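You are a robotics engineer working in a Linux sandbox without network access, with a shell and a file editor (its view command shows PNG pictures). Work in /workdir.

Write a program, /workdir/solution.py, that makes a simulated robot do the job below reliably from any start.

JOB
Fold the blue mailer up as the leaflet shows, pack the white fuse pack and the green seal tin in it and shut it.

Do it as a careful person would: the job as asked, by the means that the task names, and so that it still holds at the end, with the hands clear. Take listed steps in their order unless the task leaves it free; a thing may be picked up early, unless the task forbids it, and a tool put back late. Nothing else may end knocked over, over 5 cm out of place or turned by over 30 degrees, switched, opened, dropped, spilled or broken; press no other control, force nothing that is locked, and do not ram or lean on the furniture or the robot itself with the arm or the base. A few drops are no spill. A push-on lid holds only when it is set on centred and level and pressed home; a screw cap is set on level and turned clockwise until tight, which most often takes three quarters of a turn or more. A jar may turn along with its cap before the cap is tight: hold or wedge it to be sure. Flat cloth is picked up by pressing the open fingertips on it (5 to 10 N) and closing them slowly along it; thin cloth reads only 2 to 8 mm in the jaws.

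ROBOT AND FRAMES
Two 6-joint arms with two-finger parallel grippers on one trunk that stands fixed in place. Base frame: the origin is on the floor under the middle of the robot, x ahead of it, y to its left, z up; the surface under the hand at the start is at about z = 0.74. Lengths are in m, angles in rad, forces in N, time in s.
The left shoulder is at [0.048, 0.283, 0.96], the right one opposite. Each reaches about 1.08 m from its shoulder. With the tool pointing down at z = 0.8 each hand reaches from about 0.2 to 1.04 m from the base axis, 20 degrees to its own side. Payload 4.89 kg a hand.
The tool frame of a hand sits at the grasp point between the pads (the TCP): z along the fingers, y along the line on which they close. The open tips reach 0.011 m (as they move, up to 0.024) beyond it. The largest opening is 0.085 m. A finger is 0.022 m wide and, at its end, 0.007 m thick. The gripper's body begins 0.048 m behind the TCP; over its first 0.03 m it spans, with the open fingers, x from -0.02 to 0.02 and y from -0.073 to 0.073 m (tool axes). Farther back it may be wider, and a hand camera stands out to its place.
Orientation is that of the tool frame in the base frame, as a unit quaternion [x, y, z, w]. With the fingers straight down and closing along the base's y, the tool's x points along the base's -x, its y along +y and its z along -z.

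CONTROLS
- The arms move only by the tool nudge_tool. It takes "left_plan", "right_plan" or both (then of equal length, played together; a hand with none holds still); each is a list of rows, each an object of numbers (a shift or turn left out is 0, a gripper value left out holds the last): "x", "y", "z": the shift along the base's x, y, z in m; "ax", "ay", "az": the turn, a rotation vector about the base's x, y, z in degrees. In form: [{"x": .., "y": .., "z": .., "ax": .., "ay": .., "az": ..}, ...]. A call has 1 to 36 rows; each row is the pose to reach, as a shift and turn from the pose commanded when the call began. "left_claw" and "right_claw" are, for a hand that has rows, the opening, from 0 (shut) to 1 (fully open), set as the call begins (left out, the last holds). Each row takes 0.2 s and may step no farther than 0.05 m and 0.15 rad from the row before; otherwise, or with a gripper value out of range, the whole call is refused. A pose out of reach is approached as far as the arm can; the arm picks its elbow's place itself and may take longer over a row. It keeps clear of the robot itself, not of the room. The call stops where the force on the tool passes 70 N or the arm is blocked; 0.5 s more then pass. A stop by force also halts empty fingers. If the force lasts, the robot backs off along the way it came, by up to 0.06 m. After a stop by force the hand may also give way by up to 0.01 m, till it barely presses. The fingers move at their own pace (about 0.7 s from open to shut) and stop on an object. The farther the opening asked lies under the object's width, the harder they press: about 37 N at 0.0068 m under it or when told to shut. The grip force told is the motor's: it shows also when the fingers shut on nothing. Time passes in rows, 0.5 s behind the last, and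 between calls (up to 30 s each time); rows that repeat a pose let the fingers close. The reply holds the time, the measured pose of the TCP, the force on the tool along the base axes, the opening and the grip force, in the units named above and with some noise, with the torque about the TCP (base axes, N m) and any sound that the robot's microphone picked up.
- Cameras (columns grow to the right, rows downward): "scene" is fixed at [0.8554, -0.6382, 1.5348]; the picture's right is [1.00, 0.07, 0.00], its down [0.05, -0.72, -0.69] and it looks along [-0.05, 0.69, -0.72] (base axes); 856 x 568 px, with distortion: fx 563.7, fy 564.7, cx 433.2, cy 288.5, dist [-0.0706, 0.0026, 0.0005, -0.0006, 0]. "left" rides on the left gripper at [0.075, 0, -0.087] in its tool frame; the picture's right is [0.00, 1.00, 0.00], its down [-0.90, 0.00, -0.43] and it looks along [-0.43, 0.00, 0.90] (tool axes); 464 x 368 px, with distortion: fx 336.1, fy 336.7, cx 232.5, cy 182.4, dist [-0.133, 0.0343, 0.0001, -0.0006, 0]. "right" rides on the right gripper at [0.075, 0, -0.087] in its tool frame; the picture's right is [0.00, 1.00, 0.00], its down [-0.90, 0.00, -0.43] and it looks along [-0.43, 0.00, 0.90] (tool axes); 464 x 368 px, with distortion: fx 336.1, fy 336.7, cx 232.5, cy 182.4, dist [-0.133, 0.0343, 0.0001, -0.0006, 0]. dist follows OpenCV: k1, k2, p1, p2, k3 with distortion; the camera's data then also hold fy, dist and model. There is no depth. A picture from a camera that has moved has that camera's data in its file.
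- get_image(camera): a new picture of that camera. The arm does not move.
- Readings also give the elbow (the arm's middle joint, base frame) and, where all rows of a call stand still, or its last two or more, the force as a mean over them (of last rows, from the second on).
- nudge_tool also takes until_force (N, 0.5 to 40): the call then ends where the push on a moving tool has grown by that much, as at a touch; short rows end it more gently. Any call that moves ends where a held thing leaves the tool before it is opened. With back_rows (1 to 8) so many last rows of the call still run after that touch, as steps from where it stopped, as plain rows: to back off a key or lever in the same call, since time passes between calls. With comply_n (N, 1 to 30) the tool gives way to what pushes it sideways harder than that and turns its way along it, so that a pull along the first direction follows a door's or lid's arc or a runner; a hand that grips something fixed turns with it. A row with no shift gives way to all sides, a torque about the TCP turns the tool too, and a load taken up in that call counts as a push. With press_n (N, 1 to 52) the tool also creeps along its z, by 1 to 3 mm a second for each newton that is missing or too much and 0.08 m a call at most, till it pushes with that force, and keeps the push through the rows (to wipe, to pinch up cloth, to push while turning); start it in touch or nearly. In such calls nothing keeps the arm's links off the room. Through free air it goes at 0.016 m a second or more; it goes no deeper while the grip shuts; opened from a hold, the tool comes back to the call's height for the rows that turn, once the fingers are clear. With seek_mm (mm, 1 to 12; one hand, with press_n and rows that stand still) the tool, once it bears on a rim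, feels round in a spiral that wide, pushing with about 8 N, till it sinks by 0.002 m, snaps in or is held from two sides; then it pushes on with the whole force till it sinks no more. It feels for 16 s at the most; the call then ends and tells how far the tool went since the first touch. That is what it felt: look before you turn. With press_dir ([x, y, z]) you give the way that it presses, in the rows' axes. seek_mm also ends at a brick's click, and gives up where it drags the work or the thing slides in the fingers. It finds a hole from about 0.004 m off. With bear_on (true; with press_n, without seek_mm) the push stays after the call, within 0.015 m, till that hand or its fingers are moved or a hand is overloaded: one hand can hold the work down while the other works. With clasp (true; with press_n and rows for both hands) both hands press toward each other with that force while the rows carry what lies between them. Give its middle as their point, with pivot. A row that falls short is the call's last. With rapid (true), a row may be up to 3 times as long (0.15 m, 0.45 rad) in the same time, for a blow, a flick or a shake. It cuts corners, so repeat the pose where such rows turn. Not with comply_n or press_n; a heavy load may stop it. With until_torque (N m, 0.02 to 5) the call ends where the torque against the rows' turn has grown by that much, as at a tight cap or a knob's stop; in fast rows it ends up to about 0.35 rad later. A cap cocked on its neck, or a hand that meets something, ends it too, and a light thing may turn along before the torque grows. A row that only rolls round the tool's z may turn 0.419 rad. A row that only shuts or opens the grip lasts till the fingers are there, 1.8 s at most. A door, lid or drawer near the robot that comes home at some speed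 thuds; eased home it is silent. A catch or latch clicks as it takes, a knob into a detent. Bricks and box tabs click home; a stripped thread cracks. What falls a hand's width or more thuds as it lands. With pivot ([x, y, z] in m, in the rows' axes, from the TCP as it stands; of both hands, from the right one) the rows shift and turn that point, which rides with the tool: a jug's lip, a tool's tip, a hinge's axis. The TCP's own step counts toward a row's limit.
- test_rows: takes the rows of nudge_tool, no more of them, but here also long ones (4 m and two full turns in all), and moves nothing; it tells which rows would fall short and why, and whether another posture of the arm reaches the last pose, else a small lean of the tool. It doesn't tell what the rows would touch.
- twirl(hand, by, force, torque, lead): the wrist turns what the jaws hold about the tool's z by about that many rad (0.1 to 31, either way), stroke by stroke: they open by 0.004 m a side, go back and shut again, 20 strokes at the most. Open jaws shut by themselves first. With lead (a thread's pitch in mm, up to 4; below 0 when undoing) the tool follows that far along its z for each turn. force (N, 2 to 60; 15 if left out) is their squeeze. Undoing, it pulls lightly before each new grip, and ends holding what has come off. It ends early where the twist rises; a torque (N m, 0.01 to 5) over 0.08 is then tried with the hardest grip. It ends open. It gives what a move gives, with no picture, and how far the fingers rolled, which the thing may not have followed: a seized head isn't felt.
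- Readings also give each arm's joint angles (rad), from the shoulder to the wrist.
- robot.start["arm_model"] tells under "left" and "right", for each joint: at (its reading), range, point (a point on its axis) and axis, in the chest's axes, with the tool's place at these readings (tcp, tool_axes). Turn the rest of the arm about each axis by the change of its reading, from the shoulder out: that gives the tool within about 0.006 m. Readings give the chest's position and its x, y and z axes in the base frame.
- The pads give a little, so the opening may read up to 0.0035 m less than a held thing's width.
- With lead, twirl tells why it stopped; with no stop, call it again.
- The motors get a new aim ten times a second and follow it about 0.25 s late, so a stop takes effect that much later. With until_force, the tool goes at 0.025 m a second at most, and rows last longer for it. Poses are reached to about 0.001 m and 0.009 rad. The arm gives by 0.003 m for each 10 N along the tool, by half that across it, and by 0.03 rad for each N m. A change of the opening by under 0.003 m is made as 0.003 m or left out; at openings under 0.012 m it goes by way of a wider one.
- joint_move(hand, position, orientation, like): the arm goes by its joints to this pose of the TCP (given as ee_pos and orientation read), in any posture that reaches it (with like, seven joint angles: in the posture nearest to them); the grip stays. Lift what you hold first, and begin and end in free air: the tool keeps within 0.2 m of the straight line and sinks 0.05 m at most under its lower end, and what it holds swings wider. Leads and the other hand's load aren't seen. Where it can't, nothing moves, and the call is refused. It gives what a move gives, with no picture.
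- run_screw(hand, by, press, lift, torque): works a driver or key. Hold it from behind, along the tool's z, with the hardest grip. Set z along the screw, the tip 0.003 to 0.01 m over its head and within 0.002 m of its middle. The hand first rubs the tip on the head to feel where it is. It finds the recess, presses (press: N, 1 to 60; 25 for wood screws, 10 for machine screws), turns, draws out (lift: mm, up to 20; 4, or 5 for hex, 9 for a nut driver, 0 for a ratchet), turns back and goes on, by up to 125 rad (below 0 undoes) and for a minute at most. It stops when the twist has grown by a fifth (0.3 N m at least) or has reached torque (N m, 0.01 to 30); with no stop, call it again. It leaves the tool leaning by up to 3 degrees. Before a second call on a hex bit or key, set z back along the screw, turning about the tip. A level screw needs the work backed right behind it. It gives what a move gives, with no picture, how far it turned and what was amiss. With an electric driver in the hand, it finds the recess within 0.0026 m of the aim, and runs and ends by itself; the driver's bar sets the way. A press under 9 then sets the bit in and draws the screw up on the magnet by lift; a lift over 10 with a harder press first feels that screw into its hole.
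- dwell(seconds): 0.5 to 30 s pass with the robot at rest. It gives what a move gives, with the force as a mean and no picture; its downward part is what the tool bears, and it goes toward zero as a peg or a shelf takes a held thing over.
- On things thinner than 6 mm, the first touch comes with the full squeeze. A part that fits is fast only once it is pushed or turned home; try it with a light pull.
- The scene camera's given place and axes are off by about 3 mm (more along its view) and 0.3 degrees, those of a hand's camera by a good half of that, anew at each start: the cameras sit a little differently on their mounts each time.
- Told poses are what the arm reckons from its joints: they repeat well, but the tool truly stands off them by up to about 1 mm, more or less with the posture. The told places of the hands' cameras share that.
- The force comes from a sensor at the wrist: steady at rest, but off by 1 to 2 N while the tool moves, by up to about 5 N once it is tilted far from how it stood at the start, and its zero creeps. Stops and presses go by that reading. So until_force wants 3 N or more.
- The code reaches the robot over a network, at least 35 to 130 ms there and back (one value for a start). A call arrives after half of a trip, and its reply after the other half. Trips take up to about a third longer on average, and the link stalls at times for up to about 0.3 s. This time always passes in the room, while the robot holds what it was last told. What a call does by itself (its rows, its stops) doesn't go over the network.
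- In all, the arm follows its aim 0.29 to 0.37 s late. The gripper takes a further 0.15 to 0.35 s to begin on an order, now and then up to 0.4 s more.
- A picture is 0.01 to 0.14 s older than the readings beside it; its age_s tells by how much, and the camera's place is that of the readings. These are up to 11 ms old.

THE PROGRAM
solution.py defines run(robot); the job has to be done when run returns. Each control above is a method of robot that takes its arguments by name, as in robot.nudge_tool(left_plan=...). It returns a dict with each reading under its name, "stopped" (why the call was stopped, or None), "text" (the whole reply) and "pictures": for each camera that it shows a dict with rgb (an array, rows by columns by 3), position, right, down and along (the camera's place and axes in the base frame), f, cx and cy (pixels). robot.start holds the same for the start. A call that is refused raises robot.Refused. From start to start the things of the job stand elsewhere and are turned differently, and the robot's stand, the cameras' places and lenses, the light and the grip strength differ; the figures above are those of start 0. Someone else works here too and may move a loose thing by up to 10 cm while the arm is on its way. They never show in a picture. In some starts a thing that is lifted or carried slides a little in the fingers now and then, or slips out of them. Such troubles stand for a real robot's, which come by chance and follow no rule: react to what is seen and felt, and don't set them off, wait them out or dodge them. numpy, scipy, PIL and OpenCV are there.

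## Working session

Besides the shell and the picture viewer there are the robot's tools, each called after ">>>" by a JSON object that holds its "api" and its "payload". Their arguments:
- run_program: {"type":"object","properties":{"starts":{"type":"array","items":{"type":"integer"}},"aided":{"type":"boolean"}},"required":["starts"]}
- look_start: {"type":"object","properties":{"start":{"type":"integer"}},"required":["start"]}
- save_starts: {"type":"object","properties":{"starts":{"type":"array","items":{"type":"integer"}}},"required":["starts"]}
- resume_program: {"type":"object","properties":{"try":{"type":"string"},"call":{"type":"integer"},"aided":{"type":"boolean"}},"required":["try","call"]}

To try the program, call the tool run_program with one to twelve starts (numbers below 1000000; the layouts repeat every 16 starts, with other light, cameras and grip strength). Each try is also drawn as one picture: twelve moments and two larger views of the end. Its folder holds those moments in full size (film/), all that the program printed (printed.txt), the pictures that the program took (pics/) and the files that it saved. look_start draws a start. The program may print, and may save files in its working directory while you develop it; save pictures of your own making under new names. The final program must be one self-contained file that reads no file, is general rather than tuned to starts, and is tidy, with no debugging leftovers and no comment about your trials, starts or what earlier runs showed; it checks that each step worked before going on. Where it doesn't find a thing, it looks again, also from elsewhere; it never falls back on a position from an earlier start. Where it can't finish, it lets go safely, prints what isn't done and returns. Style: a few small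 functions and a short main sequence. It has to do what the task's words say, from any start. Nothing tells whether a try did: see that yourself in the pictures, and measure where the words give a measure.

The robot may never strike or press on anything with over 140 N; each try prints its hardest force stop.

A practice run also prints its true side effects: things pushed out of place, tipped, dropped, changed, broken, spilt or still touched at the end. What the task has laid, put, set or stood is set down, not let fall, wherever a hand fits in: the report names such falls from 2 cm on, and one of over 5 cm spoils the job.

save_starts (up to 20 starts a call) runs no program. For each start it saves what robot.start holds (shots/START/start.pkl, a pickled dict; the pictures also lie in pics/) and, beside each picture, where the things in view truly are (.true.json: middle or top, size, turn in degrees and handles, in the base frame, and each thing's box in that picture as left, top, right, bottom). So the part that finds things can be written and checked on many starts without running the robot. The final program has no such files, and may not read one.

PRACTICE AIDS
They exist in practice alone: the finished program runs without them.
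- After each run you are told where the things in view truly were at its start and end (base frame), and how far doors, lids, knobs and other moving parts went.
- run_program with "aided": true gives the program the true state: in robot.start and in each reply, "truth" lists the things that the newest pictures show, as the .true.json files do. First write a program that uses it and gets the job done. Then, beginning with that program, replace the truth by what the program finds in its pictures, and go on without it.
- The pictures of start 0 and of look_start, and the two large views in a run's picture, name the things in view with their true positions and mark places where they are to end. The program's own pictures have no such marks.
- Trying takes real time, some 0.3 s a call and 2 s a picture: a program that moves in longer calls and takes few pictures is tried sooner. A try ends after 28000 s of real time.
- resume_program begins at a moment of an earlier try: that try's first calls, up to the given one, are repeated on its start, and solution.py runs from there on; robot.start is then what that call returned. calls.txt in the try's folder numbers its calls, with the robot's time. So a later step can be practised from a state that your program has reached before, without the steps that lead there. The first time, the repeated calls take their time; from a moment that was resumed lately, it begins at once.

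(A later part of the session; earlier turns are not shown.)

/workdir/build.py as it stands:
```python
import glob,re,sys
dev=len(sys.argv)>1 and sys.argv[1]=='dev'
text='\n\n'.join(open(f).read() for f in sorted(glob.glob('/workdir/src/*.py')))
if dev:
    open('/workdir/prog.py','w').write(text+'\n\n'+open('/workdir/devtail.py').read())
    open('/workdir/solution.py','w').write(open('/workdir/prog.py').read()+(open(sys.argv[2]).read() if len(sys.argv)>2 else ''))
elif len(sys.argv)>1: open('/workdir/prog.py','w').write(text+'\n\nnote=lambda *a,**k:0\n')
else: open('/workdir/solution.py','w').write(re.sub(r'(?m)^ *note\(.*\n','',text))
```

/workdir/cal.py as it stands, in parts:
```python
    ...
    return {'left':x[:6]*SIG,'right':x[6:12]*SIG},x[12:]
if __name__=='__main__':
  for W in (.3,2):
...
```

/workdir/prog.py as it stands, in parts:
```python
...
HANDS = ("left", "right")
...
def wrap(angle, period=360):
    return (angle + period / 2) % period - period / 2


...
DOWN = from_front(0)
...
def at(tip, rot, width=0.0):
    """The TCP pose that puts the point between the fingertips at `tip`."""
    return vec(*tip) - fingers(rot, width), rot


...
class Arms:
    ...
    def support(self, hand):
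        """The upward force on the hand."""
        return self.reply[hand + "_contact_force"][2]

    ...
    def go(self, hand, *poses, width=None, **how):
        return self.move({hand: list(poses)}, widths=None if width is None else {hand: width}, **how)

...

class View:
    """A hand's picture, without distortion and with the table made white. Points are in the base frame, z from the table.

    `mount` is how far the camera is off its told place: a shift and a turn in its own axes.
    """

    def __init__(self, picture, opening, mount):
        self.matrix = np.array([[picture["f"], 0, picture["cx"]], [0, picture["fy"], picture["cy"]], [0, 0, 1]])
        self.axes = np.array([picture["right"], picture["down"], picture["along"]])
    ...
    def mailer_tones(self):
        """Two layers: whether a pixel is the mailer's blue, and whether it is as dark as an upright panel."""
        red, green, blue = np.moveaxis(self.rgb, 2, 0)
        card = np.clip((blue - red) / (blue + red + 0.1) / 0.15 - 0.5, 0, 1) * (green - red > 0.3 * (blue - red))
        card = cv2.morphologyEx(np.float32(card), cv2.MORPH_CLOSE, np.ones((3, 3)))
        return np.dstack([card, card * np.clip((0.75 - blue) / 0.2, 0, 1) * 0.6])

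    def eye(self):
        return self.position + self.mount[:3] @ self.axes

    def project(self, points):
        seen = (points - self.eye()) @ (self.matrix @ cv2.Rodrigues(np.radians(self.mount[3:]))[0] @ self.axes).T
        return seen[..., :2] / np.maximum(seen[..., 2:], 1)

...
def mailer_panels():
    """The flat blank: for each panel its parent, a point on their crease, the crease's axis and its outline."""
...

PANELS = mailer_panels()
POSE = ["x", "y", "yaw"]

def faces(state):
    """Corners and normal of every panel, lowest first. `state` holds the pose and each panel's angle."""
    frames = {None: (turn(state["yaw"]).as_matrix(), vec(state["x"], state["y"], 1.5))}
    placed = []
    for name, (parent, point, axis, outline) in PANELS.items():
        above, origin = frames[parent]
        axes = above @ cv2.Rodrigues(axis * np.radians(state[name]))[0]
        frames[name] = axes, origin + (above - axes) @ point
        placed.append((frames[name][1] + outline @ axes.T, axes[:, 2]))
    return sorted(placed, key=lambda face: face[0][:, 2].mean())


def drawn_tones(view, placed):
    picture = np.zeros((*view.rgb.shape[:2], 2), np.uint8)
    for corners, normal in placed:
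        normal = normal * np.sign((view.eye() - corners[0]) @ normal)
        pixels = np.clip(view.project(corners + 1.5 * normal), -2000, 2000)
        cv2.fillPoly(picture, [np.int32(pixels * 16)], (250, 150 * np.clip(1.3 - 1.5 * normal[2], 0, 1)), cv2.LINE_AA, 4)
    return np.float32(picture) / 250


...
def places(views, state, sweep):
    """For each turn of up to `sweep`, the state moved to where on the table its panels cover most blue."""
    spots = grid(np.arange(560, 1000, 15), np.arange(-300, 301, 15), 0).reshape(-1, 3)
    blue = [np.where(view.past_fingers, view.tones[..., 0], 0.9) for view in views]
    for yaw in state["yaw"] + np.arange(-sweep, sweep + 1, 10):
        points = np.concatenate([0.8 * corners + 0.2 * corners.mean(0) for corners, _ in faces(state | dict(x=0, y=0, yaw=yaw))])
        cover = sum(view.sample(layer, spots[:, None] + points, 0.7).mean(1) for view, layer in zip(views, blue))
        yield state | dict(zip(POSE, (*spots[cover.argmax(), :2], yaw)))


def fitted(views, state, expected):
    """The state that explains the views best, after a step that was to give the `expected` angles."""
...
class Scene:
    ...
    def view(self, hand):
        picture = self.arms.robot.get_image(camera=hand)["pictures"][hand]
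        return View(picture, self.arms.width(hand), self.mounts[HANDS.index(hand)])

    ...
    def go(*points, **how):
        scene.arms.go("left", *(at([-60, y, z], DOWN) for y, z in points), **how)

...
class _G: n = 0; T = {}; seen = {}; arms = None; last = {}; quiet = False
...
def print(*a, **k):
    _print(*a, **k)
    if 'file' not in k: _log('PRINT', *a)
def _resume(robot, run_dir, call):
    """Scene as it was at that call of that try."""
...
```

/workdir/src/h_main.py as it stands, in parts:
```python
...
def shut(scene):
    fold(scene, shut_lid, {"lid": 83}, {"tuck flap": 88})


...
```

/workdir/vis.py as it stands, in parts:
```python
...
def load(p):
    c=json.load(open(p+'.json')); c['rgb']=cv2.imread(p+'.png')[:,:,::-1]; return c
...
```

>>> {"api": "run_program", "payload": {"starts": [13,5,2], "aided": true}}

```text
start 13: the program ran to its end; ended at 677 s after 330 calls; force stops 0; side effects: none; picture: runs/039_start13/film.png
truly, at the start (base frame, m): blue mailer middle [0.75, -0.007, 0.741], turned -93.0 degrees; white fuse pack middle [0.749, 0.314, 0.749], turned 180.0 degrees; blue mailer inside top [0.754, -0.007, 0.743], turned -93.0 degrees; green seal tin middle [0.734, -0.315, 0.749], turned -176.0 degrees; blue mailer left inner wall middle [0.761, 0.192, 0.741], turned to 0.0 degrees (shut 90.0, open 0.0); blue mailer left wall top middle [0.759, 0.158, 0.741], turned to 0.0 degrees (shut 90.0, open 0.0); blue mailer left front ear middle [0.668, 0.119, 0.741], turned to -0.0 degrees (shut 90.0, open 0.0); blue mailer left outer wall middle [0.758, 0.123, 0.741], turned to -0.0 degrees (shut 90.0, open 0.0); blue mailer right front ear middle [0.655, -0.123, 0.741], turned to -0.0 degrees (shut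 90.0, open 0.0); blue mailer right inner wall middle [0.74, -0.206, 0.741], turned to 0.0 degrees (shut 90.0, open 0.0); blue mailer left back ear middle [0.846, 0.109, 0.741], turned to 0.0 degrees (shut 90.0, open 0.0); blue mailer right wall top middle [0.741, -0.171, 0.741], turned to 0.0 degrees (shut 90.0, open 0.0); blue mailer right outer wall middle [0.743, -0.137, 0.741], turned to -0.0 degrees (shut 90.0, open 0.0); blue mailer front wall middle [0.66, -0.002, 0.741], turned to 0.0 degrees (shut 90.0, open 0.0); blue mailer left lid wing middle [0.936, 0.094, 0.741], turned to 0.0 degrees (shut 90.0, open 0.0); blue mailer right back ear middle [0.833, -0.133, 0.741], turned to 0.0 degrees (shut 90.0, open 0.0)
truly, at the end (base frame, m): blue mailer left wall top middle [0.708, 0.099, 0.805], turned to 80.9 degrees (shut 90.0, open 0.0); blue mailer right wall top middle [0.716, -0.091, 0.805], turned to 81.7 degrees (shut 90.0, open 0.0); blue mailer left lid wing middle [0.709, 0.092, 0.779], turned to 89.1 degrees (shut 90.0, open 0.0); blue mailer left outer wall middle [0.708, 0.103, 0.773], turned to 89.6 degrees (shut 90.0, open 0.0); blue mailer left inner wall middle [0.708, 0.096, 0.775], turned to 98.3 degrees (shut 90.0, open 0.0); blue mailer right lid wing middle [0.717, -0.083, 0.779], turned to 89.1 degrees (shut 90.0, open 0.0); blue mailer right outer wall middle [0.716, -0.094, 0.773], turned to 89.6 degrees (shut 90.0, open 0.0); blue mailer right inner wall middle [0.716, -0.087, 0.774], turned to 97.6 degrees (shut 90.0, open 0.0); blue mailer lid middle [0.713, 0.004, 0.802], turned to 91.3 degrees (shut 90.0, open 0.0); blue mailer front wall middle [0.653, 0.002, 0.773], turned to 89.4 degrees (shut 90.0, open 0.0); blue mailer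 tuck flap middle [0.656, 0.002, 0.772], turned to 88.3 degrees (shut 90.0, open 0.0); blue mailer back wall middle [0.771, 0.007, 0.773], turned to 91.0 degrees (shut 90.0, open 0.0)
truly, parts that move: blue mailer left inner wall turns from 90 (shut) to 0 (open) degrees: 0 at the start, 0 to 109.8 on the way, 98.3 at the end; blue mailer left wall top turns from 90 (shut) to 0 (open) degrees: 0 at the start, 0 to 99.6 on the way, 80.9 at the end; blue mailer left front ear turns from 90 (shut) to 0 (open) degrees: -0 at the start, -29.2 to 155.7 on the way, 89.5 at the end; blue mailer left outer wall turns from 90 (shut) to 0 (open) degrees: -0 at the start, -0 to 90.4 on the way, 89.6 at the end; blue mailer right front ear turns from 90 (shut) to 0 (open) degrees: -0 at the start, -29.2 to 158.5 on the way, 89.5 at the end; blue mailer right inner wall turns from 90 (shut) to 0 (open) degrees: 0 at the start, -10.2 to 109.6 on the way, 97.6 at the end; blue mailer left back ear turns from 90 (shut) to 0 (open) degrees: 0 at the start, -38.7 to 156.1 on the way, 89.5 at the end; blue mailer right wall top turns from 90 (shut) to 0 (open) degrees: 0 at the start, -8.5 to 99.4 on the way, 81.7 at the end
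The mailer is folded, packed and shut.

start 5: the program ran to its end; ended at 722 s after 345 calls; force stops 0; side effects: none; picture: runs/039_start5/film.png
truly, at the start (base frame, m): blue mailer middle [0.772, -0.091, 0.741], turned -108.0 degrees; white fuse pack middle [0.659, 0.23, 0.749], turned -142.0 degrees; blue mailer inside top [0.776, -0.092, 0.743], turned -108.0 degrees; green seal tin middle [0.697, -0.495, 0.749], turned 142.0 degrees; blue mailer left front ear middle [0.725, 0.052, 0.741], turned to -0.0 degrees (shut 90.0, open 0.0); blue mailer right front ear middle [0.65, -0.179, 0.741], turned to -0.0 degrees (shut 90.0, open 0.0); blue mailer right inner wall middle [0.711, -0.28, 0.741], turned to 0.0 degrees (shut 90.0, open 0.0); blue mailer front wall middle [0.686, -0.063, 0.741], turned to 0.0 degrees (shut 90.0, open 0.0); blue mailer right wall top middle [0.722, -0.248, 0.741], turned to 0.0 degrees (shut 90.0, open 0.0); blue mailer left wall top middle [0.823, 0.066, 0.741], turned to 0.0 degrees (shut 90.0, open 0.0); blue mailer left outer wall middle [0.812, 0.033, 0.741], turned to -0.0 degrees (shut 90.0, open 0.0); blue mailer left inner wall middle [0.833, 0.099, 0.741], turned to 0.0 degrees (shut 90.0, open 0.0); blue mailer right outer wall middle [0.732, -0.215, 0.741], turned to -0.0 degrees (shut 90.0, open 0.0); blue mailer right back ear middle [0.82, -0.234, 0.741], turned to 0.0 degrees (shut 90.0, open 0.0); blue mailer left back ear middle [0.894, -0.003, 0.741], turned to 0.0 degrees (shut 90.0, open 0.0); blue mailer back wall middle [0.858, -0.119, 0.741], turned to -0.0 degrees (shut 90.0, open 0.0)
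truly, at the end (base frame, m): blue mailer left wall top middle [0.706, 0.097, 0.805], turned to 84.7 degrees (shut 90.0, open 0.0); blue mailer right wall top middle [0.714, -0.094, 0.805], turned to 81.7 degrees (shut 90.0, open 0.0); blue mailer left lid wing middle [0.707, 0.089, 0.779], turned to 89.1 degrees (shut 90.0, open 0.0); blue mailer left outer wall middle [0.706, 0.1, 0.773], turned to 89.6 degrees (shut 90.0, open 0.0); blue mailer left inner wall middle [0.706, 0.093, 0.774], turned to 94.6 degrees (shut 90.0, open 0.0); blue mailer right lid wing middle [0.714, -0.086, 0.779], turned to 89.1 degrees (shut 90.0, open 0.0); blue mailer right outer wall middle [0.714, -0.097, 0.773], turned to 89.6 degrees (shut 90.0, open 0.0); blue mailer right inner wall middle [0.714, -0.09, 0.774], turned to 97.5 degrees (shut 90.0, open 0.0); blue mailer lid middle [0.71, 0.002, 0.802], turned to 91.2 degrees (shut 90.0, open 0.0); blue mailer front wall middle [0.651, -0.001, 0.773], turned to 89.3 degrees (shut 90.0, open 0.0); blue mailer tuck flap middle [0.654, -0.001, 0.772], turned to 88.4 degrees (shut 90.0, open 0.0); blue mailer back wall middle [0.768, 0.004, 0.773], turned to 91.1 degrees (shut 90.0, open 0.0)
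truly, parts that move: blue mailer left front ear turns from 90 (shut) to 0 (open) degrees: -0 at the start, -30.1 to 154.4 on the way, 89.5 at the end; blue mailer right front ear turns from 90 (shut) to 0 (open) degrees: -0 at the start, -30.1 to 156.2 on the way, 89.5 at the end; blue mailer right inner wall turns from 90 (shut) to 0 (open) degrees: 0 at the start, 0 to 108.6 on the way, 97.5 at the end; blue mailer front wall turns from 90 (shut) to 0 (open) degrees: 0 at the start, -0.7 to 147.5 on the way, 89.3 at the end; blue mailer right wall top turns from 90 (shut) to 0 (open) degrees: 0 at the start, 0 to 99.5 on the way, 81.7 at the end; blue mailer left wall top turns from 90 (shut) to 0 (open) degrees: 0 at the start, 0 to 99.5 on the way, 84.7 at the end; blue mailer left outer wall turns from 90 (shut) to 0 (open) degrees: -0 at the start, -0 to 90.4 on the way, 89.6 at the end; blue mailer left inner wall turns from 90 (shut) to 0 (open) degrees: 0 at the start, 0 to 109.4 on the way, 94.6 at the end
The mailer is folded, packed and shut.

start 2: the program ran to its end; ended at 729 s after 356 calls; force stops 0; side effects: none; picture: runs/039_start2/film.png
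truly, at the start (base frame, m): blue mailer middle [0.76, 0.046, 0.741], turned -66.0 degrees; white fuse pack middle [0.774, 0.35, 0.749], turned 48.0 degrees; blue mailer inside top [0.764, 0.048, 0.743], turned -66.0 degrees; green seal tin middle [0.8, -0.289, 0.749], turned 148.0 degrees; blue mailer left inner wall middle [0.679, 0.228, 0.741], turned to 0.0 degrees (shut 90.0, open 0.0); blue mailer right front ear middle [0.728, -0.101, 0.741], turned to -0.0 degrees (shut 90.0, open 0.0); blue mailer left wall top middle [0.693, 0.197, 0.741], turned to 0.0 degrees (shut 90.0, open 0.0); blue mailer left outer wall middle [0.707, 0.165, 0.741], turned to -0.0 degrees (shut 90.0, open 0.0); blue mailer left front ear middle [0.629, 0.121, 0.741], turned to -0.0 degrees (shut 90.0, open 0.0); blue mailer front wall middle [0.678, 0.01, 0.741], turned to 0.0 degrees (shut 90.0, open 0.0); blue mailer left back ear middle [0.792, 0.194, 0.741], turned to 0.0 degrees (shut 90.0, open 0.0); blue mailer right wall top middle [0.827, -0.104, 0.741], turned to 0.0 degrees (shut 90.0, open 0.0); blue mailer right outer wall middle [0.813, -0.072, 0.741], turned to -0.0 degrees (shut 90.0, open 0.0); blue mailer right inner wall middle [0.841, -0.135, 0.741], turned to 0.0 degrees (shut 90.0, open 0.0); blue mailer left lid wing middle [0.879, 0.221, 0.741], turned to 0.0 degrees (shut 90.0, open 0.0)
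truly, at the end (base frame, m): blue mailer left wall top middle [0.723, 0.098, 0.805], turned to 82.4 degrees (shut 90.0, open 0.0); blue mailer right wall top middle [0.726, -0.093, 0.805], turned to 82.2 degrees (shut 90.0, open 0.0); blue mailer left lid wing middle [0.724, 0.09, 0.779], turned to 89.1 degrees (shut 90.0, open 0.0); blue mailer left outer wall middle [0.723, 0.101, 0.773], turned to 89.6 degrees (shut 90.0, open 0.0); blue mailer right lid wing middle [0.727, -0.085, 0.779], turned to 89.1 degrees (shut 90.0, open 0.0); blue mailer left inner wall middle [0.723, 0.094, 0.774], turned to 96.9 degrees (shut 90.0, open 0.0); blue mailer right outer wall middle [0.726, -0.096, 0.773], turned to 89.6 degrees (shut 90.0, open 0.0); blue mailer right inner wall middle [0.726, -0.089, 0.774], turned to 97.1 degrees (shut 90.0, open 0.0); blue mailer lid middle [0.725, 0.002, 0.802], turned to 91.2 degrees (shut 90.0, open 0.0); blue mailer front wall middle [0.665, 0.002, 0.773], turned to 89.3 degrees (shut 90.0, open 0.0); blue mailer tuck flap middle [0.668, 0.002, 0.772], turned to 88.4 degrees (shut 90.0, open 0.0); blue mailer back wall middle [0.783, 0.003, 0.773], turned to 91.1 degrees (shut 90.0, open 0.0)
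truly, parts that move: blue mailer left inner wall turns from 90 (shut) to 0 (open) degrees: 0 at the start, 0 to 109.3 on the way, 96.9 at the end; blue mailer right front ear turns from 90 (shut) to 0 (open) degrees: -0 at the start, -48.6 to 157.8 on the way, 89.5 at the end; blue mailer left wall top turns from 90 (shut) to 0 (open) degrees: 0 at the start, 0 to 99.1 on the way, 82.4 at the end; blue mailer left outer wall turns from 90 (shut) to 0 (open) degrees: -0 at the start, -0 to 90.4 on the way, 89.6 at the end; blue mailer left front ear turns from 90 (shut) to 0 (open) degrees: -0 at the start, -48.6 to 156.6 on the way, 89.5 at the end; blue mailer front wall turns from 90 (shut) to 0 (open) degrees: 0 at the start, -0.9 to 152.1 on the way, 89.3 at the end; blue mailer left back ear turns from 90 (shut) to 0 (open) degrees: 0 at the start, -30.1 to 156.4 on the way, 89.5 at the end; blue mailer right wall top turns from 90 (shut) to 0 (open) degrees: 0 at the start, 0 to 98.7 on the way, 82.2 at the end
The mailer is folded, packed and shut.
```

```bash
cd /workdir && cp -r src old/src_039 && cut -c1-190 runs/039_start5/log.txt
```

```text
0 STEP 0 clear the table round the blank
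9 LOC [ 773.6  -90.1 -107.8] err [1.6 0.9 0.2] ag 0.97  edges [577.6 580.7] mounts [ 2.1  1.8  0.4  0.2 -0.2 -0.1 -1.2  0.7 -1.5  0.1 -0.  -0. ]  t=7.2
11    saw fuse pack [ 660.4  230.7 -142. ] err (array([1.4, 0.7]), 9, 0)
13    saw fuse pack [ 661.4  230.6 -141.5] err (array([2.4, 0.6]), 9, 0)
18    lowered to [-0.   0.   4.5] l[-1  0  0]w45 r[ 0 -2  0]w0
22    saw fuse pack [709.5 400.7 179.9] err (array([1.5, 0.7]), 9, 0)
25 LOC [ 773.2  -90.4 -107.7] err [1.2 0.6 0.3] ag 0.99    t=37.3
25 STEP 1 raise the front and back walls
36 LOC [ 701.7   12.7 -108.4] err [ 0.7  1.7 -0.4] ag 0.99    t=55.1
47 LOC [695.9  -0.7 -86.6] err [0.9 1.3 0.4] ag 0.99    t=71.1
58 LOC [607.3  -0.3 -89.8] err [0.3 0.7 0.2] ag 0.99    t=87.9
67    raised l[ 2  2 28]w0 r[ 1 -2  0]w0
69    over l[ 2  2 27]w0 r[ 1 -1 18]w0
76 LOC [606.1   0.6 -89.5] err [1.1 1.6 0.5] ag 0.98 B=88   t=141.3
84    over l[ 0  0 20]w0 r[-11  -4  15]w0
92 LOC [608.6  -0.3 -88.3] err [ 1.6  1.7 -0.3] ag 0.95 F=88 B=87 Lfe=-18(-14) Rfe=-31(-14)   t=190.7
92 STEP 2 turn the ears in
100    over l[-3  1 17]w0 r[-1 -3  0]w0
106    over l[-2  0 17]w0 r[ 1 -1 -1]w0
115 LOC [608.6   0.1 -88.8] err [ 1.6  2.1 -0.8] ag 0.95 Rfe=88(91) Rbe=91(92) F=89 B=79   t=247.9
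124    over l[-2  0  0]w0 r[-3 -2 20]w0
130    over l[2 0 0]w0 r[-3 -2 20]w0
139 LOC [608.4  -0.7 -88.1] err [ 0.4  1.3 -0.1] ag 0.96 Lfe=78(90) Lbe=94(92) F=94 B=79   t=307.4
155 LOC [608.5  -0.3 -88.2] err [ 0.5  1.7 -0.2] ag 0.96 F=110 B=88   t=338.5
155 STEP 3 lock the side walls
178    HEARD click, click
178    pressed l[-6 -1 16]w0 r[-1  0 19]w0
185 LOC [609.9  -1.5 -88.7] err [ 0.9 -0.5  0.3] ag 0.95 Lo=91(90) Lt=75(84) Li=87(95)   t=391.5
207    HEARD click, click
207    pressed l[ 0 -1 18]w0 r[-3 -1 10]w0
214 LOC [608.1  -1.  -88. ] err [-1.9  0.  -0. ] ag 0.92 Ro=90(90) Rt=84(82) Ri=82(98)   t=443.1
220 LOC [704.    3.2 -88.2] err [-1.   1.2 -0.2] ag 0.93    t=456.1
220 STEP 4 pack the fuse pack and the seal tin
222    saw fuse pack [708.8 400.7 179.3] err (array([0.8, 0.7]), 9, 0)
224    saw fuse pack [709.5 400.6 179.8] err (array([1.5, 0.6]), 9, 0)
231    lowered to [-28.    1.5   7.5] l[0 0 2]w45 r[ 0 -2  0]w0
236    saw fuse pack [ 702.9   30.9 -177.8] err (array([ 0.9, -0.1]), 12, 0)
236    fuse pack in mailer at [-27.8  -0.3 -89.5] l[0 0 0]w0 r[ 0 -1  0]w0
239 LOC [704.    3.3 -88.1] err [ 0.   1.3 -0.1] ag 0.84    t=487.7
245    saw fuse pack [ 701.9   53.8 -177.1] err (array([0.9, 0.8]), 12, 0)
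245    fuse pack in mailer at [-50.5  -0.4 -89.1] l[0 0 0]w0 r[ 0 -2  0]w0
248    saw seal tin [ 698.1 -495.5    0. ] err (array([ 1.1, -0.5]), 9, 0)
250    saw seal tin [ 697.9 -495.6    0. ] err (array([ 0.9, -0.6]), 9, 0)
256    lowered to [24.  -2.   7.5] l[ 0 -1  0]w0 r[ 0 -1  1]w54
261    saw seal tin [703.7 -22.    0. ] err (array([ 0.7, -1. ]), 12, 0)
261    seal tin in mailer at [25.3 -1.2 88.1] l[ 0 -1  0]w0 r[ 0 -1  0]w0
264 LOC [703.8   3.2 -88.1] err [-0.2  1.2 -0.1] ag 0.84    t=531.0
264 STEP 5 fold the wings and the tuck flap
272    over l[1 1 1]w3 r[-2 -4 -1]w0
281 LOC [706.    3.  -88.1] err [ 2.   1.  -0.1] ag 0.83 Rw=93(88) lid=1(-2)   t=573.3
289    over l[-1  1  0]w0 r[ 1 -2  1]w3
298 LOC [708.2   2.4 -87.5] err [1.2 0.4 0.5] ag 0.83 Lw=95(87) lid=1(-2)   t=615.9
315    STOP stopped in row 4 (left hand): the held thing left the tool; the commanded pose is now the measured one l[ 0 -1  0]w59 r[0 0 1]w30 []
320 LOC [710.6   2.3 -87.4] err [1.6 0.3 0.6] ag 0.79 tuck=51(54) lid=26(23)   t=666.8
320 STEP 6 shut the lid
328    key 28 l[-2 -2 21]w62 r[1 0 0]w54
329    key 38 l[-2 -2 21]w62 r[1 0 2]w54
330    key 48 l[-2 -2 21]w61 r[-1  0  4]w52
331    STOP stopped in row 2 (right hand): the held thing left the tool; the commanded pose is now the measured one l[0 1 3]w60 r[-2 -1  4]w47 []
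332    key 52 l[-2  0 22]w62 r[-3 -2  4]w47
333    STOP stopped in row 2 (right hand): the held thing left the tool; the commanded pose is now the measured one l[-1  0  5]w59 r[-3 -2  4]w38 []
334    key 54 l[-2  0 24]w62 r[-3 -2  5]w39
335    69 l[-2 -1 24]w62 r[-4 -2  5]w40
336    shut l[-3 -1 24]w62 r[-1 -1  3]w38
340    STOP stopped in row 4 (left hand): the held thing left the tool; the commanded pose is now the measured one l[ 0 -1  0]w59 r[0 0 0]w38 []
345 LOC [711.4   2.3 -87.8] err [1.4 0.3 0.2] ag 0.86 lid=96(91) tuck=88   t=721.5
345 PRINT The mailer is folded, packed and shut.
```

View /workdir/runs/039_start5/film.png

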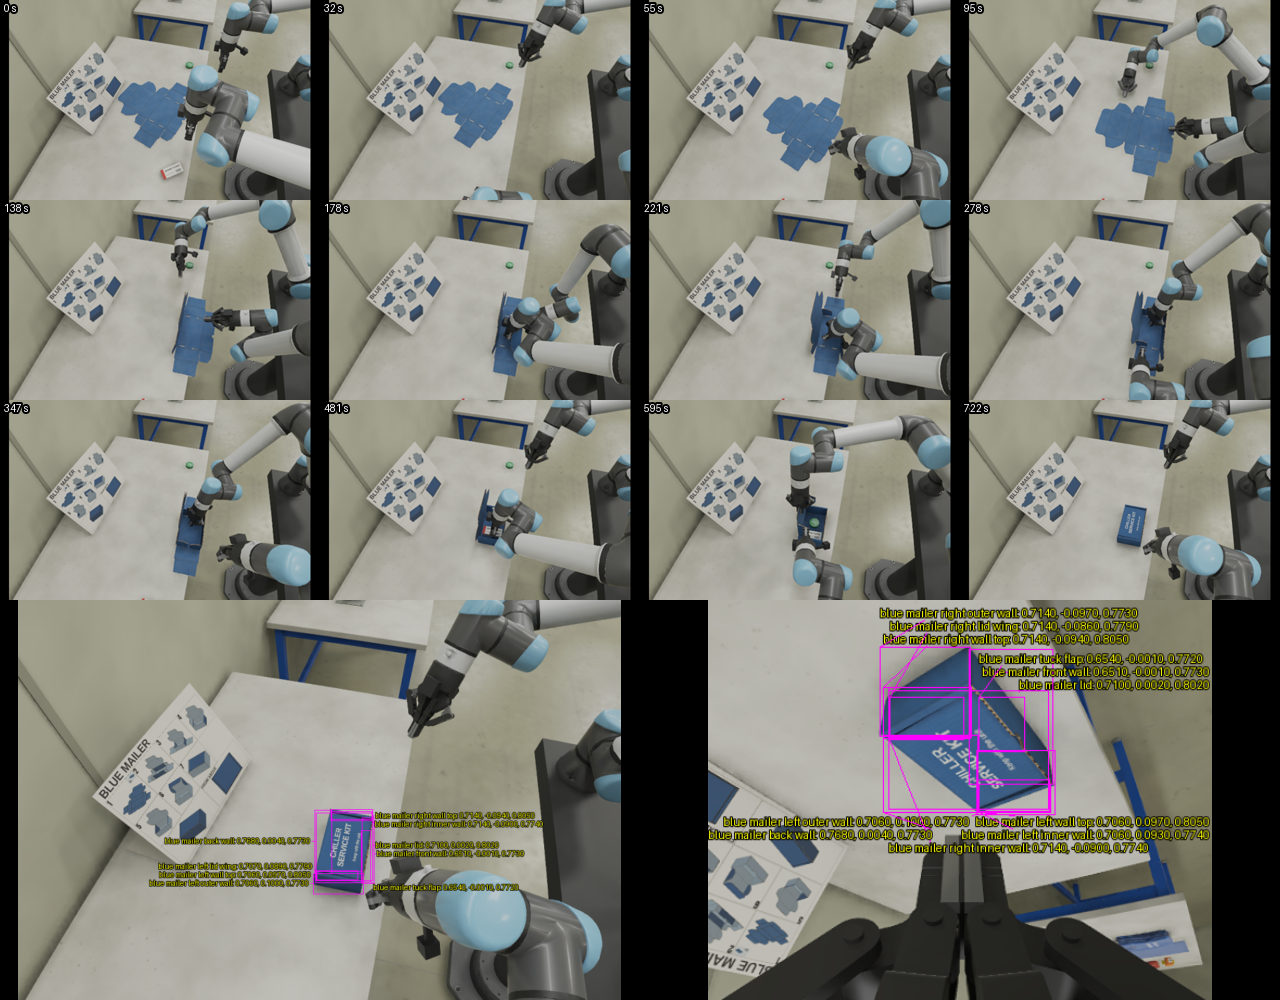

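```bash
cd /workdir && for s in 13 2; do grep -E "LOC|STOP|PRINT|pressed" runs/039_start$s/log.txt | grep -v "left the tool" | cut -c1-130; done; cat > dl.py <<'E'
import pickle,numpy as np,cv2
def loads(path):
    out=[]
    with open(path,'rb') as f:
        while f.peek(1): out.append(pickle.load(f))
    return out
def data(run): return loads(f'/workdir/runs/{run}/data.pk')
def states(run): return loads(f'/workdir/runs/{run}/states.pk')
def bgr(d): return np.ascontiguousarray(d['pic']['rgb'][:,:,::-1])
def sheet(ims,cols,name='view/a.png',scale=1):
    ims=[cv2.resize(i,None,fx=scale,fy=scale,interpolation=cv2.INTER_AREA) for i in ims]; ims=ims+[ims[0]*0]*(-len(ims)%cols)
    cv2.imwrite('/workdir/'+name,np.vstack([np.hstack(ims[i:i+cols]) for i in range(0,len(ims),cols)]))
E
cat > vt.py <<'E'
from dl import *; from prog import *; import time,sys
np.set_printoptions(precision=1,suppress=True,linewidth=200)
def truth(d):
    m=d['known']['blue mailer']; return dict(x=m['centre'][0]*1000,y=m['centre'][1]*1000,yaw=m['yaw'])
def tang(*ds): return {n[12:]:t['now'] for d in ds for n,t in d['truth'].items() if 'now' in t}
def show(v,s):
    o=v.tones; d=drawn_tones(v,faces(s)); w=v.past_fingers[...,None]
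    a=np.clip(v.rgb[:,:,::-1]*220,0,255).astype(np.uint8)
    e=(d-o)*w; b=np.dstack([128+127*e[...,1]/.6,128+0*e[...,0]-40*o[...,0],128+127*e[...,0]]).clip(0,255).astype(np.uint8)
    return a,b
def moment(run,n,D=None):
    D=[d for d in D or data(run) if d['n'] in (n-1,n)]; s=[s for s in states(run) if s[0]==n][0]
    return [View(d['pic'],d['width'],s[1][HANDS.index(d['cam'])]) for d in D],s[3],D
if __name__=='__main__':
    ims=[]
    for n in sys.argv[2:]:
        V,s,D=moment(sys.argv[1],int(n))
        for v in V: ims+=show(v,s)
    sheet(ims,4)
E
python3 vt.py 039_start5 139 155
```

```text
9 LOC [750.5  -6.  -93.1] err [ 0.5  1.  -0.1] ag 0.99  edges [578.7 582.3] mounts [ 1.   0.1 -0.2  0.1 -0.  -0.2  0.3 -0.7 -3.7 -
38 LOC [750.6  -5.2 -93.2] err [ 0.6  1.8 -0.2] ag 0.98    t=51.2
49 LOC [607.    0.6 -89.7] err [-0.   1.6  0.3] ag 0.99    t=68.8
67 LOC [606.5   0.7 -89.7] err [ 0.5  1.7 -0.7] ag 0.97 B=89   t=122.3
82 LOC [608.6   0.  -88.1] err [ 0.6  2.  -0.1] ag 0.95 F=88 B=87 Lfe=-26(-14) Rfe=-31(-14)   t=169.3
105 LOC [609.8  -0.1 -88.4] err [ 0.8  1.9 -0.4] ag 0.96 Rfe=90(92) Rbe=93(92) F=89 B=83   t=225.3
128 LOC [609.3  -0.1 -88. ] err [-0.7  1.9  0. ] ag 0.96 Lfe=83(91) Lbe=92(91) F=92 B=80   t=281.4
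143 LOC [609.    0.2 -88.1] err [-1.   2.2 -0.1] ag 0.96 F=109 B=90   t=310.8
165    pressed l[-3  0 13]w0 r[ 0  0 18]w0
172 LOC [611.1   0.6 -88.5] err [ 0.1  1.6 -0.5] ag 0.95 Lo=89(90) Lt=93(81) Li=73(99)   t=361.5
194    pressed l[ 0  3 18]w0 r[-2  0 12]w0
201 LOC [613.5   0.8 -88. ] err [1.5 0.8 0. ] ag 0.96 Ro=91(90) Rt=77(81) Ri=86(98)   t=413.1
207 LOC [706.7   5.  -88.2] err [ 0.7  1.  -0.2] ag 0.96    t=424.9
226 LOC [707.2   4.7 -88. ] err [ 1.2  0.7 -0. ] ag 0.87    t=456.1
251 LOC [707.    4.4 -88.2] err [ 1.   0.4 -0.2] ag 0.86    t=497.3
268 LOC [708.9   5.8 -88.1] err [ 0.9  0.8 -0.1] ag 0.84 Rw=89(86) lid=-2(-1)   t=538.5
285 LOC [709.6   5.1 -87.4] err [0.6 0.1 0.6] ag 0.84 Lw=90(87) lid=-2(-1)   t=580.4
307 LOC [713.3   5.6 -87.1] err [ 2.3  1.6 -0.1] ag 0.81 tuck=52(53) lid=25(23)   t=628.5
330 LOC [712.1   4.5 -87.5] err [0.1 0.5 0.5] ag 0.89 lid=95 tuck=91   t=676.5
330 PRINT The mailer is folded, packed and shut.
9 LOC [760.4  46.8 -65.9] err [0.4 0.8 0.1] ag 0.97  edges [626.8 629.6] mounts [ 0.3  2.6 -2.4  0.1 -0.1  0.  -1.1 -0.3 -0.8  0.1
38 LOC [760.6  45.6 -65.9] err [ 0.6 -0.4  0.1] ag 0.98    t=56.5
49 LOC [748.7 -20.1 -67. ] err [-0.3 -0.1  0. ] ag 0.98    t=73.1
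60 LOC [745.   -0.7 -93.5] err [-0.   0.3 -0.5] ag 0.98    t=90.4
71 LOC [658.4   0.3 -90.1] err [ 0.4 -0.7 -0.1] ag 0.98    t=107.3
89 LOC [657.4   2.2 -90.2] err [ 1.4  1.2 -0.2] ag 0.97 B=88   t=160.8
105 LOC [659.    1.4 -88.5] err [ 2.   0.4 -0.5] ag 0.94 F=89 B=86 Lfe=-27(-25) Rfe=-28(-25)   t=209.9
128 LOC [658.6   1.4 -89. ] err [ 0.6  0.4 -1. ] ag 0.95 Rfe=86(92) Rbe=92(92) F=85 B=80   t=266.7
152 LOC [658.9   1.5 -88.5] err [-0.1  0.5 -0.5] ag 0.95 Lfe=91(92) Lbe=93(91) F=82 B=80   t=325.0
168 LOC [659.    1.6 -88.5] err [ 0.   0.6 -0.5] ag 0.96 F=92 B=88   t=355.8
191    pressed l[-3  0 13]w0 r[-2  1 19]w0
198 LOC [660.6   1.1 -89.1] err [ 0.6  0.1 -0.1] ag 0.95 Lo=91(90) Lt=81(82) Li=83(97)   t=407.8
220    pressed l[ 0 -2 16]w0 r[-3  1 12]w0
227 LOC [660.6   0.4 -88.7] err [-1.4  0.4 -0.7] ag 0.94 Ro=89(90) Rt=92(82) Ri=74(97)   t=458.4
233 LOC [718.9   1.7 -88.9] err [-1.1 -0.3 -0.9] ag 0.93    t=470.4
251 LOC [718.9   1.5 -89. ] err [-1.1 -0.5 -1. ] ag 0.84    t=500.9
276 LOC [718.7   1.9 -88.9] err [-1.3 -0.1 -0.9] ag 0.84    t=544.8
293 LOC [721.7   2.2 -89. ] err [ 1.7  0.2 -0. ] ag 0.84 Rw=98(87) lid=1(-1)   t=586.1
310 LOC [724.1   1.1 -89.5] err [ 1.1 -0.9 -0.5] ag 0.84 Lw=95(87) lid=1(-1)   t=629.1
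332 LOC [726.3   2.5 -88.8] err [2.3 0.5 0.2] ag 0.80 tuck=50(52) lid=27(24)   t=678.0
356 LOC [726.    2.1 -89.1] err [ 1.   0.1 -0.1] ag 0.85 lid=99 tuck=89   t=728.6
356 PRINT The mailer is folded, packed and shut.
```

View /workdir/view/a.png

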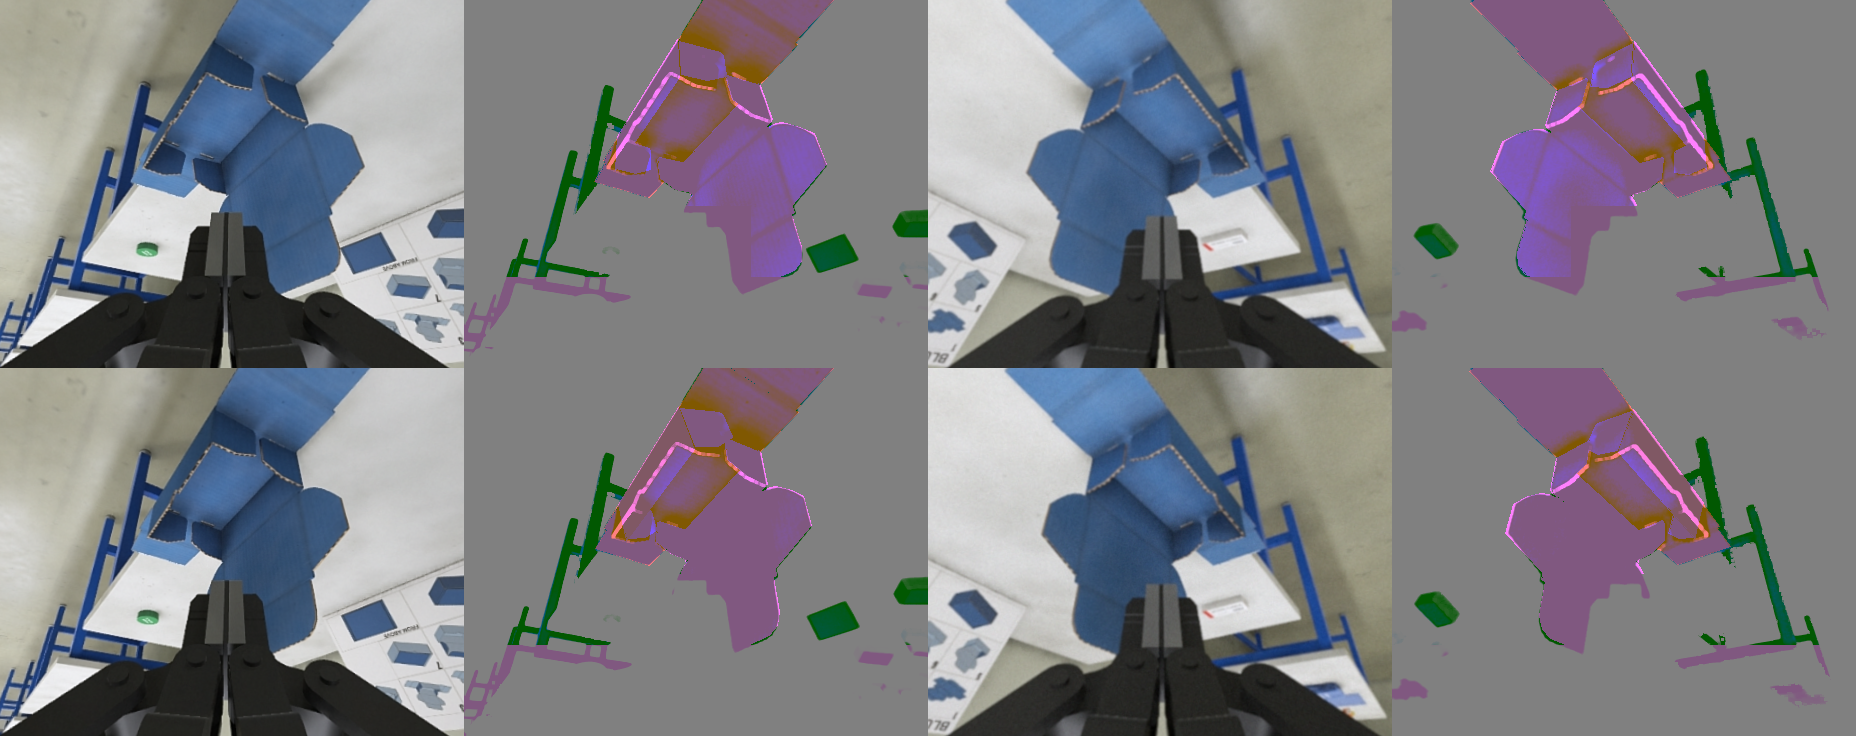

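```bash
cd /workdir && python3 - <<'E'
s=open('src/c_mailer.py').read()
s=s.replace('''PANELS = mailer_panels()
''','''def cut_edges(name):
    """The sides of that panel that are no crease, as pairs of corner numbers."""
    outline = PANELS[name][3]
    creases = [(point, axis) for other, (parent, point, axis, _) in PANELS.items() if name in (other, parent)]
    sides = [(k - 1, k) for k in range(len(outline))]
    return [side for side in sides if all(abs(np.cross(outline[side, :] - point, axis)).max() > 1 for point, axis in creases)]


PANELS = mailer_panels()
CUT_EDGES = {name: cut_edges(name) for name in PANELS}
''')
s=s.replace('''"""Corners and normal of every panel, lowest first.''','''"""Corners, normal and cut edges of every panel, lowest first.''')
s=s.replace("outline @ axes.T, axes[:, 2]))","outline @ axes.T, axes[:, 2], CUT_EDGES[name]))")
s=s.replace('''    for corners, normal in placed:
        normal = normal * np.sign((view.eye() - corners[0]) @ normal)
        pixels = np.clip(view.project(corners + 1.5 * normal), -2000, 2000)
        cv2.fillPoly(picture, [np.int32(pixels * 16)], (250, 150 * np.clip(1.3 - 1.5 * normal[2], 0, 1)), cv2.LINE_AA, 4)
''','''    for corners, normal, edges in placed:
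        normal = normal * np.sign((view.eye() - corners[0]) @ normal)
        near, far = np.int32(16 * np.clip(view.project(corners + [[1.5 * normal], [-1.5 * normal]]), -2000, 2000))
        cv2.fillPoly(picture, [np.array([near[i], near[k], far[k], far[i]]) for i, k in edges], (0, 0), cv2.LINE_AA, 4)
        cv2.fillPoly(picture, [near], (250, 250 * SHADE * np.clip(1.3 - 1.5 * normal[2], 0, 1)), cv2.LINE_AA, 4)
''').replace("for corners, _ in faces(","for corners, *_ in faces(")
open('src/c_mailer.py','w').write(s)
s=open('src/b_eyes.py').read()
s=s.replace("0, 1) * 0.6])","0, 1) * SHADE])").replace("class View:","SHADE = 0.6\n\n\nclass View:")
open('src/b_eyes.py','w').write(s)
E
python3 build.py lib; cat > ev.py <<'E'
"""Re-run the fits of finished tries offline."""
from vt import *; import prog,re
SH={'F':'front wall','B':'back wall','lid':'lid','tuck':'tuck flap'}|{s[0].upper()+b:s+' '+a for s in HANDS for a,b in (('front ear','fe'),('back ear','be'),('outer wall','o'),('wall top','t'),('inner wall','i'),('lid wing','w'))}
def expected(keys):
    e=dict.fromkeys(keys,88)
    if keys[0]=='F' and len(keys)==4: e|=dict(B=87,Lfe=-15,Rfe=-15)
    if keys[0][1:]=='fe': e|=dict(F=83,B=82)
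    if keys[0][1:]=='w': e|=dict(lid=-2)
    if keys[0]=='tuck': e|=dict(lid=24,tuck=53)
    return {SH[k]:v for k,v in e.items()}
def replay(run):
    D=data(run); s=None; out=[]
    for l in open(f'runs/{run}/log.txt'):
        if ' LOC ' not in l or 'edges' in l: continue
        n=int(l.split()[0]); keys=re.findall(r' (\w+)=-?\d+[ (]',l); V,s0,d=moment(run,n,D)
        if s0['back wall']<30: s=s0; continue
        e=expected(keys) if keys else {}; s=fitted(V,s,e); t=truth(d[1]); ta=tang(*d)
        out.append(('/'.join(keys),[wrap(s[k]-t[k]) for k in POSE],[s[SH[k]]-ta.get(SH[k],e[SH[k]]) for k in keys]))
    return out
if __name__=='__main__':
    exec(sys.argv[1],prog.__dict__); R={}
    for run in sys.argv[2:]:
        for k,p,a in replay(run): R.setdefault(k,[]).append(p+a)
    for k,v in R.items(): v=np.array(v); print(f'{k:14s}',v.mean(0),'max',np.abs(v).max(0))
E
(python3 ev.py "SHADE=.6" 039_start5 039_start13 039_start2 > /tmp/a.txt &  python3 ev.py "SHADE=.25" 039_start5 039_start13 039_start2 > /tmp/b.txt; wait); cat /tmp/a.txt; echo; cat /tmp/b.txt
```

```text
B              [ 1.1  1.5 -0.1  0.1] max [1.3 1.8 0.8 1. ]
F/Lfe/Rfe      [ 2.9  1.4 -0.4 -1.7 -1.2 -3.6] max [3.6 2.5 0.7 2.4 5.7 6.6]
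Rfe/Rbe/F      [ 0.8  1.3 -0.6 -2.9 -0.4 -0.6] max [1.2 1.9 0.8 3.2 0.5 1.7]
Lfe/Lbe/F      [-0.3  1.3 -0.3 -3.   1.1 -0.5] max [0.7 1.9 0.6 5.6 1.8 1. ]
F              [-7.   0.7  0.3 19.3] max [ 8.9  1.6  0.6 25.8]
Lo/Lt/Li       [-13.   -2.2   4.4  -1.    1.6 -14.8] max [15.1  2.9  5.3  1.7  5.1 20.4]
Ro/Rt/Ri       [-18.8  -0.3   0.7  -0.4   1.4 -19. ] max [23.   0.8  1.3  1.7 10.5 26.4]
               [-7.4 -0.5  1.2] max [9.1 1.8 3.1]
Rw/lid         [ 0.7  0.8  0.4  9.8 14.4] max [ 1.3  1.2  0.7 12.  14.9]
Lw/lid         [-0.2 -0.2  0.2  7.5 14.4] max [ 0.6  1.   0.6 10.  15.1]
tuck/lid       [  0.2   0.5   0.5 -10.9  15.6] max [ 0.5  1.   0.8 11.  15.6]
lid/tuck       [-0.7  0.4  0.6 14.3  0. ] max [ 0.7  0.4  0.6 14.3  0. ]
lid            [-0.7 -0.1  0.5 41.3] max [ 1.1  0.4  0.8 42. ]

B              [ 1.1  1.4 -0.1  0. ] max [1.4 2.  0.7 0.9]
F/Lfe/Rfe      [  2.1   1.2  -0.4  -1.  106.7 107. ] max [  2.6   2.1   0.6   1.9 116.9 114. ]
Rfe/Rbe/F      [ 0.7  1.5 -0.5 -2.7 -0.3 -1. ] max [1.4 1.9 0.7 2.8 0.7 2.8]
Lfe/Lbe/F      [-0.1  1.1 -0.2  0.7  0.8 -1.1] max [0.5 1.7 0.5 2.7 1.7 1.5]
F              [-5.   1.3  0.  -1.3] max [ 5.6  2.1  0.4 13.3]
Lo/Lt/Li       [-13.6  -1.7   4.8  -7.1   5.4 -10.9] max [16.2  2.5  5.4 12.3  8.5 14.5]
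Ro/Rt/Ri       [-21.2  -0.3   1.1  -0.6   5.4 -12.2] max [26.   0.5  3.7  3.8 13.6 13.1]
               [-6.6 -0.4  0.7] max [9.7 2.3 2.4]
Rw/lid         [ 0.4  0.7  0.4 14.8 14.4] max [ 1.2  1.2  1.  25.4 15. ]
Lw/lid         [-0.8 -0.4  0.4 10.2 14.2] max [ 1.3  1.   1.  13.3 14.6]
tuck/lid       [ 0.1  0.4  0.2 -9.3 15.3] max [ 0.7  0.7  0.5 10.1 15.6]
lid/tuck       [-2.1 -0.1  0.4 16.4  0.3] max [ 2.1  0.1  0.4 16.4  0.3]
lid            [-2.3 -0.2  0.2 43.4] max [ 2.4  0.8  0.4 44.1]
```

```bash
cd /workdir && sed -i "s/r' (\\\\w+)=-?\\\\d+\[ (\]'/r' (\\\\w+)=-?\\\\d+(?=[ (])'/" ev.py && grep findall ev.py | cut -c1-120; (python3 ev.py "SHADE=.6" 039_start5 039_start13 039_start2 > /tmp/a.txt &  python3 ev.py "SHADE=.35" 039_start5 039_start13 039_start2 > /tmp/b.txt; wait); cat /tmp/a.txt; echo; cat /tmp/b.txt
```

```text
        n=int(l.split()[0]); keys=re.findall(r' (\w+)=-?\d+(?=[ (])',l); V,s0,d=moment(run,n,D)
B              [ 1.1  1.5 -0.1  0.1] max [1.3 1.8 0.8 1. ]
F/B/Lfe/Rfe    [ 1.2  1.  -0.3 -0.2 -0.3 -3.4 -9.1] max [ 1.7  1.7  0.6  1.2  1.   9.1 14.6]
Rfe/Rbe/F/B    [ 0.7  1.4 -0.6 -3.4 -0.5 -0.2 -1.9] max [1.2 2.  0.9 4.4 0.7 1.4 3.8]
Lfe/Lbe/F/B    [-0.2  1.3 -0.2 -2.7  1.5 -0.6 -2.4] max [0.6 1.9 0.5 5.  2.5 1.3 2.8]
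F/B            [-0.2  1.3 -0.3  2.1  0.6] max [0.7 1.9 0.5 3.9 1.8]
Lo/Lt/Li       [  0.3   0.7  -0.1   1.5  -0.2 -14.8] max [ 0.6  2.   0.5  2.4  7.4 20.8]
Ro/Rt/Ri       [ -0.6   0.8  -0.1   0.3  -2.5 -13. ] max [ 1.8  1.6  0.6  0.6  9.7 22.7]
               [-0.1  0.7 -0.5] max [1.2 1.8 1.2]
Rw/lid         [ 1.5  1.  -0.2  2.4  1.6] max [2.3 1.6 0.3 2.8 2.6]
Lw/lid         [ 1.1  0.3 -0.1  8.2  1.9] max [ 1.6  1.1  0.3 19.3  3. ]
tuck/lid       [ 1.5  1.  -0.3 -3.2  2.5] max [2.  1.9 0.7 3.8 3. ]
lid/tuck       [0.7 0.5 0.3 5.6 1.2] max [1.3 1.  0.6 7.1 3.3]

B              [ 1.1  1.5 -0.1  0.1] max [1.3 1.9 0.7 1. ]
F/B/Lfe/Rfe    [ 1.1  1.1 -0.3 -0.3 -0.3 -3.8 -9.9] max [ 1.6  1.8  0.6  1.3  0.9  8.5 14.9]
Rfe/Rbe/F/B    [ 0.7  1.4 -0.6 -2.3 -0.3 -0.2 -2. ] max [1.4 2.  0.8 2.9 0.5 1.7 3.6]
Lfe/Lbe/F/B    [-0.1  1.1 -0.2  0.3  1.1 -0.8 -2.5] max [0.5 1.7 0.5 2.8 1.8 1.3 2.8]
F/B            [-0.2  1.4 -0.2  1.7  0.6] max [0.7 2.1 0.4 3.6 1.8]
Lo/Lt/Li       [  0.5   0.7  -0.1   1.3   1.  -14.1] max [ 0.6  1.9  0.6  1.9  2.3 16.6]
Ro/Rt/Ri       [ -0.5   0.8  -0.2   0.6   2.  -14.5] max [ 1.8  1.4  0.7  1.4  3.  16.2]
               [ 0.1  0.7 -0.5] max [1.5 1.5 1.1]
Rw/lid         [ 1.7  0.9 -0.2  2.6  1.6] max [2.7 1.6 0.3 2.7 2.7]
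Lw/lid         [ 1.1  0.2 -0.2  4.1  1.8] max [1.4 1.2 0.8 7.6 2.7]
tuck/lid       [ 1.8  1.2 -0.2 -2.9  2.4] max [2.5 1.5 0.4 3.4 3. ]
lid/tuck       [0.7 0.4 0.2 5.7 1.1] max [1.1 0.6 0.5 7.5 2.9]
```

```bash
cd /workdir && sed -i 's/^SHADE = 0.6/SHADE = 0.35/' src/b_eyes.py && sed -i 's/{"lid": 83}/{"lid": 87}/' src/h_main.py && cat > /tmp/x.py <<'E'

def run(robot):
    scene = _resume(robot, '039_start13', 164); arms = scene.arms
    for z in (60, 59, 58, 57, 56):
        arms.go('left', at([-92, -10, 72], DOWN), speed=60)
        arms.go('left', at([-92, -10, z], DOWN), speed=15); f = arms.support('left')
        arms.go('left', at([-92, -10, 100], DOWN)); arms.go('left', at([-150, -30, 200], DOWN)); _G.seen = {}; scene.view('left')
        print(z, round(f, 1), arms.clicks, {k[17:]: v['now'] for k, v in _G.seen.items() if 'now' in v and 'left' in k and 'wall' in k})
        arms.go('left', at([-92, -10, 100], DOWN))
E
python3 build.py dev /tmp/x.py; grep -n "HEARD" runs/039_start13/log.txt
```

```text
28:161    HEARD click, click
31:194    HEARD click, click
```

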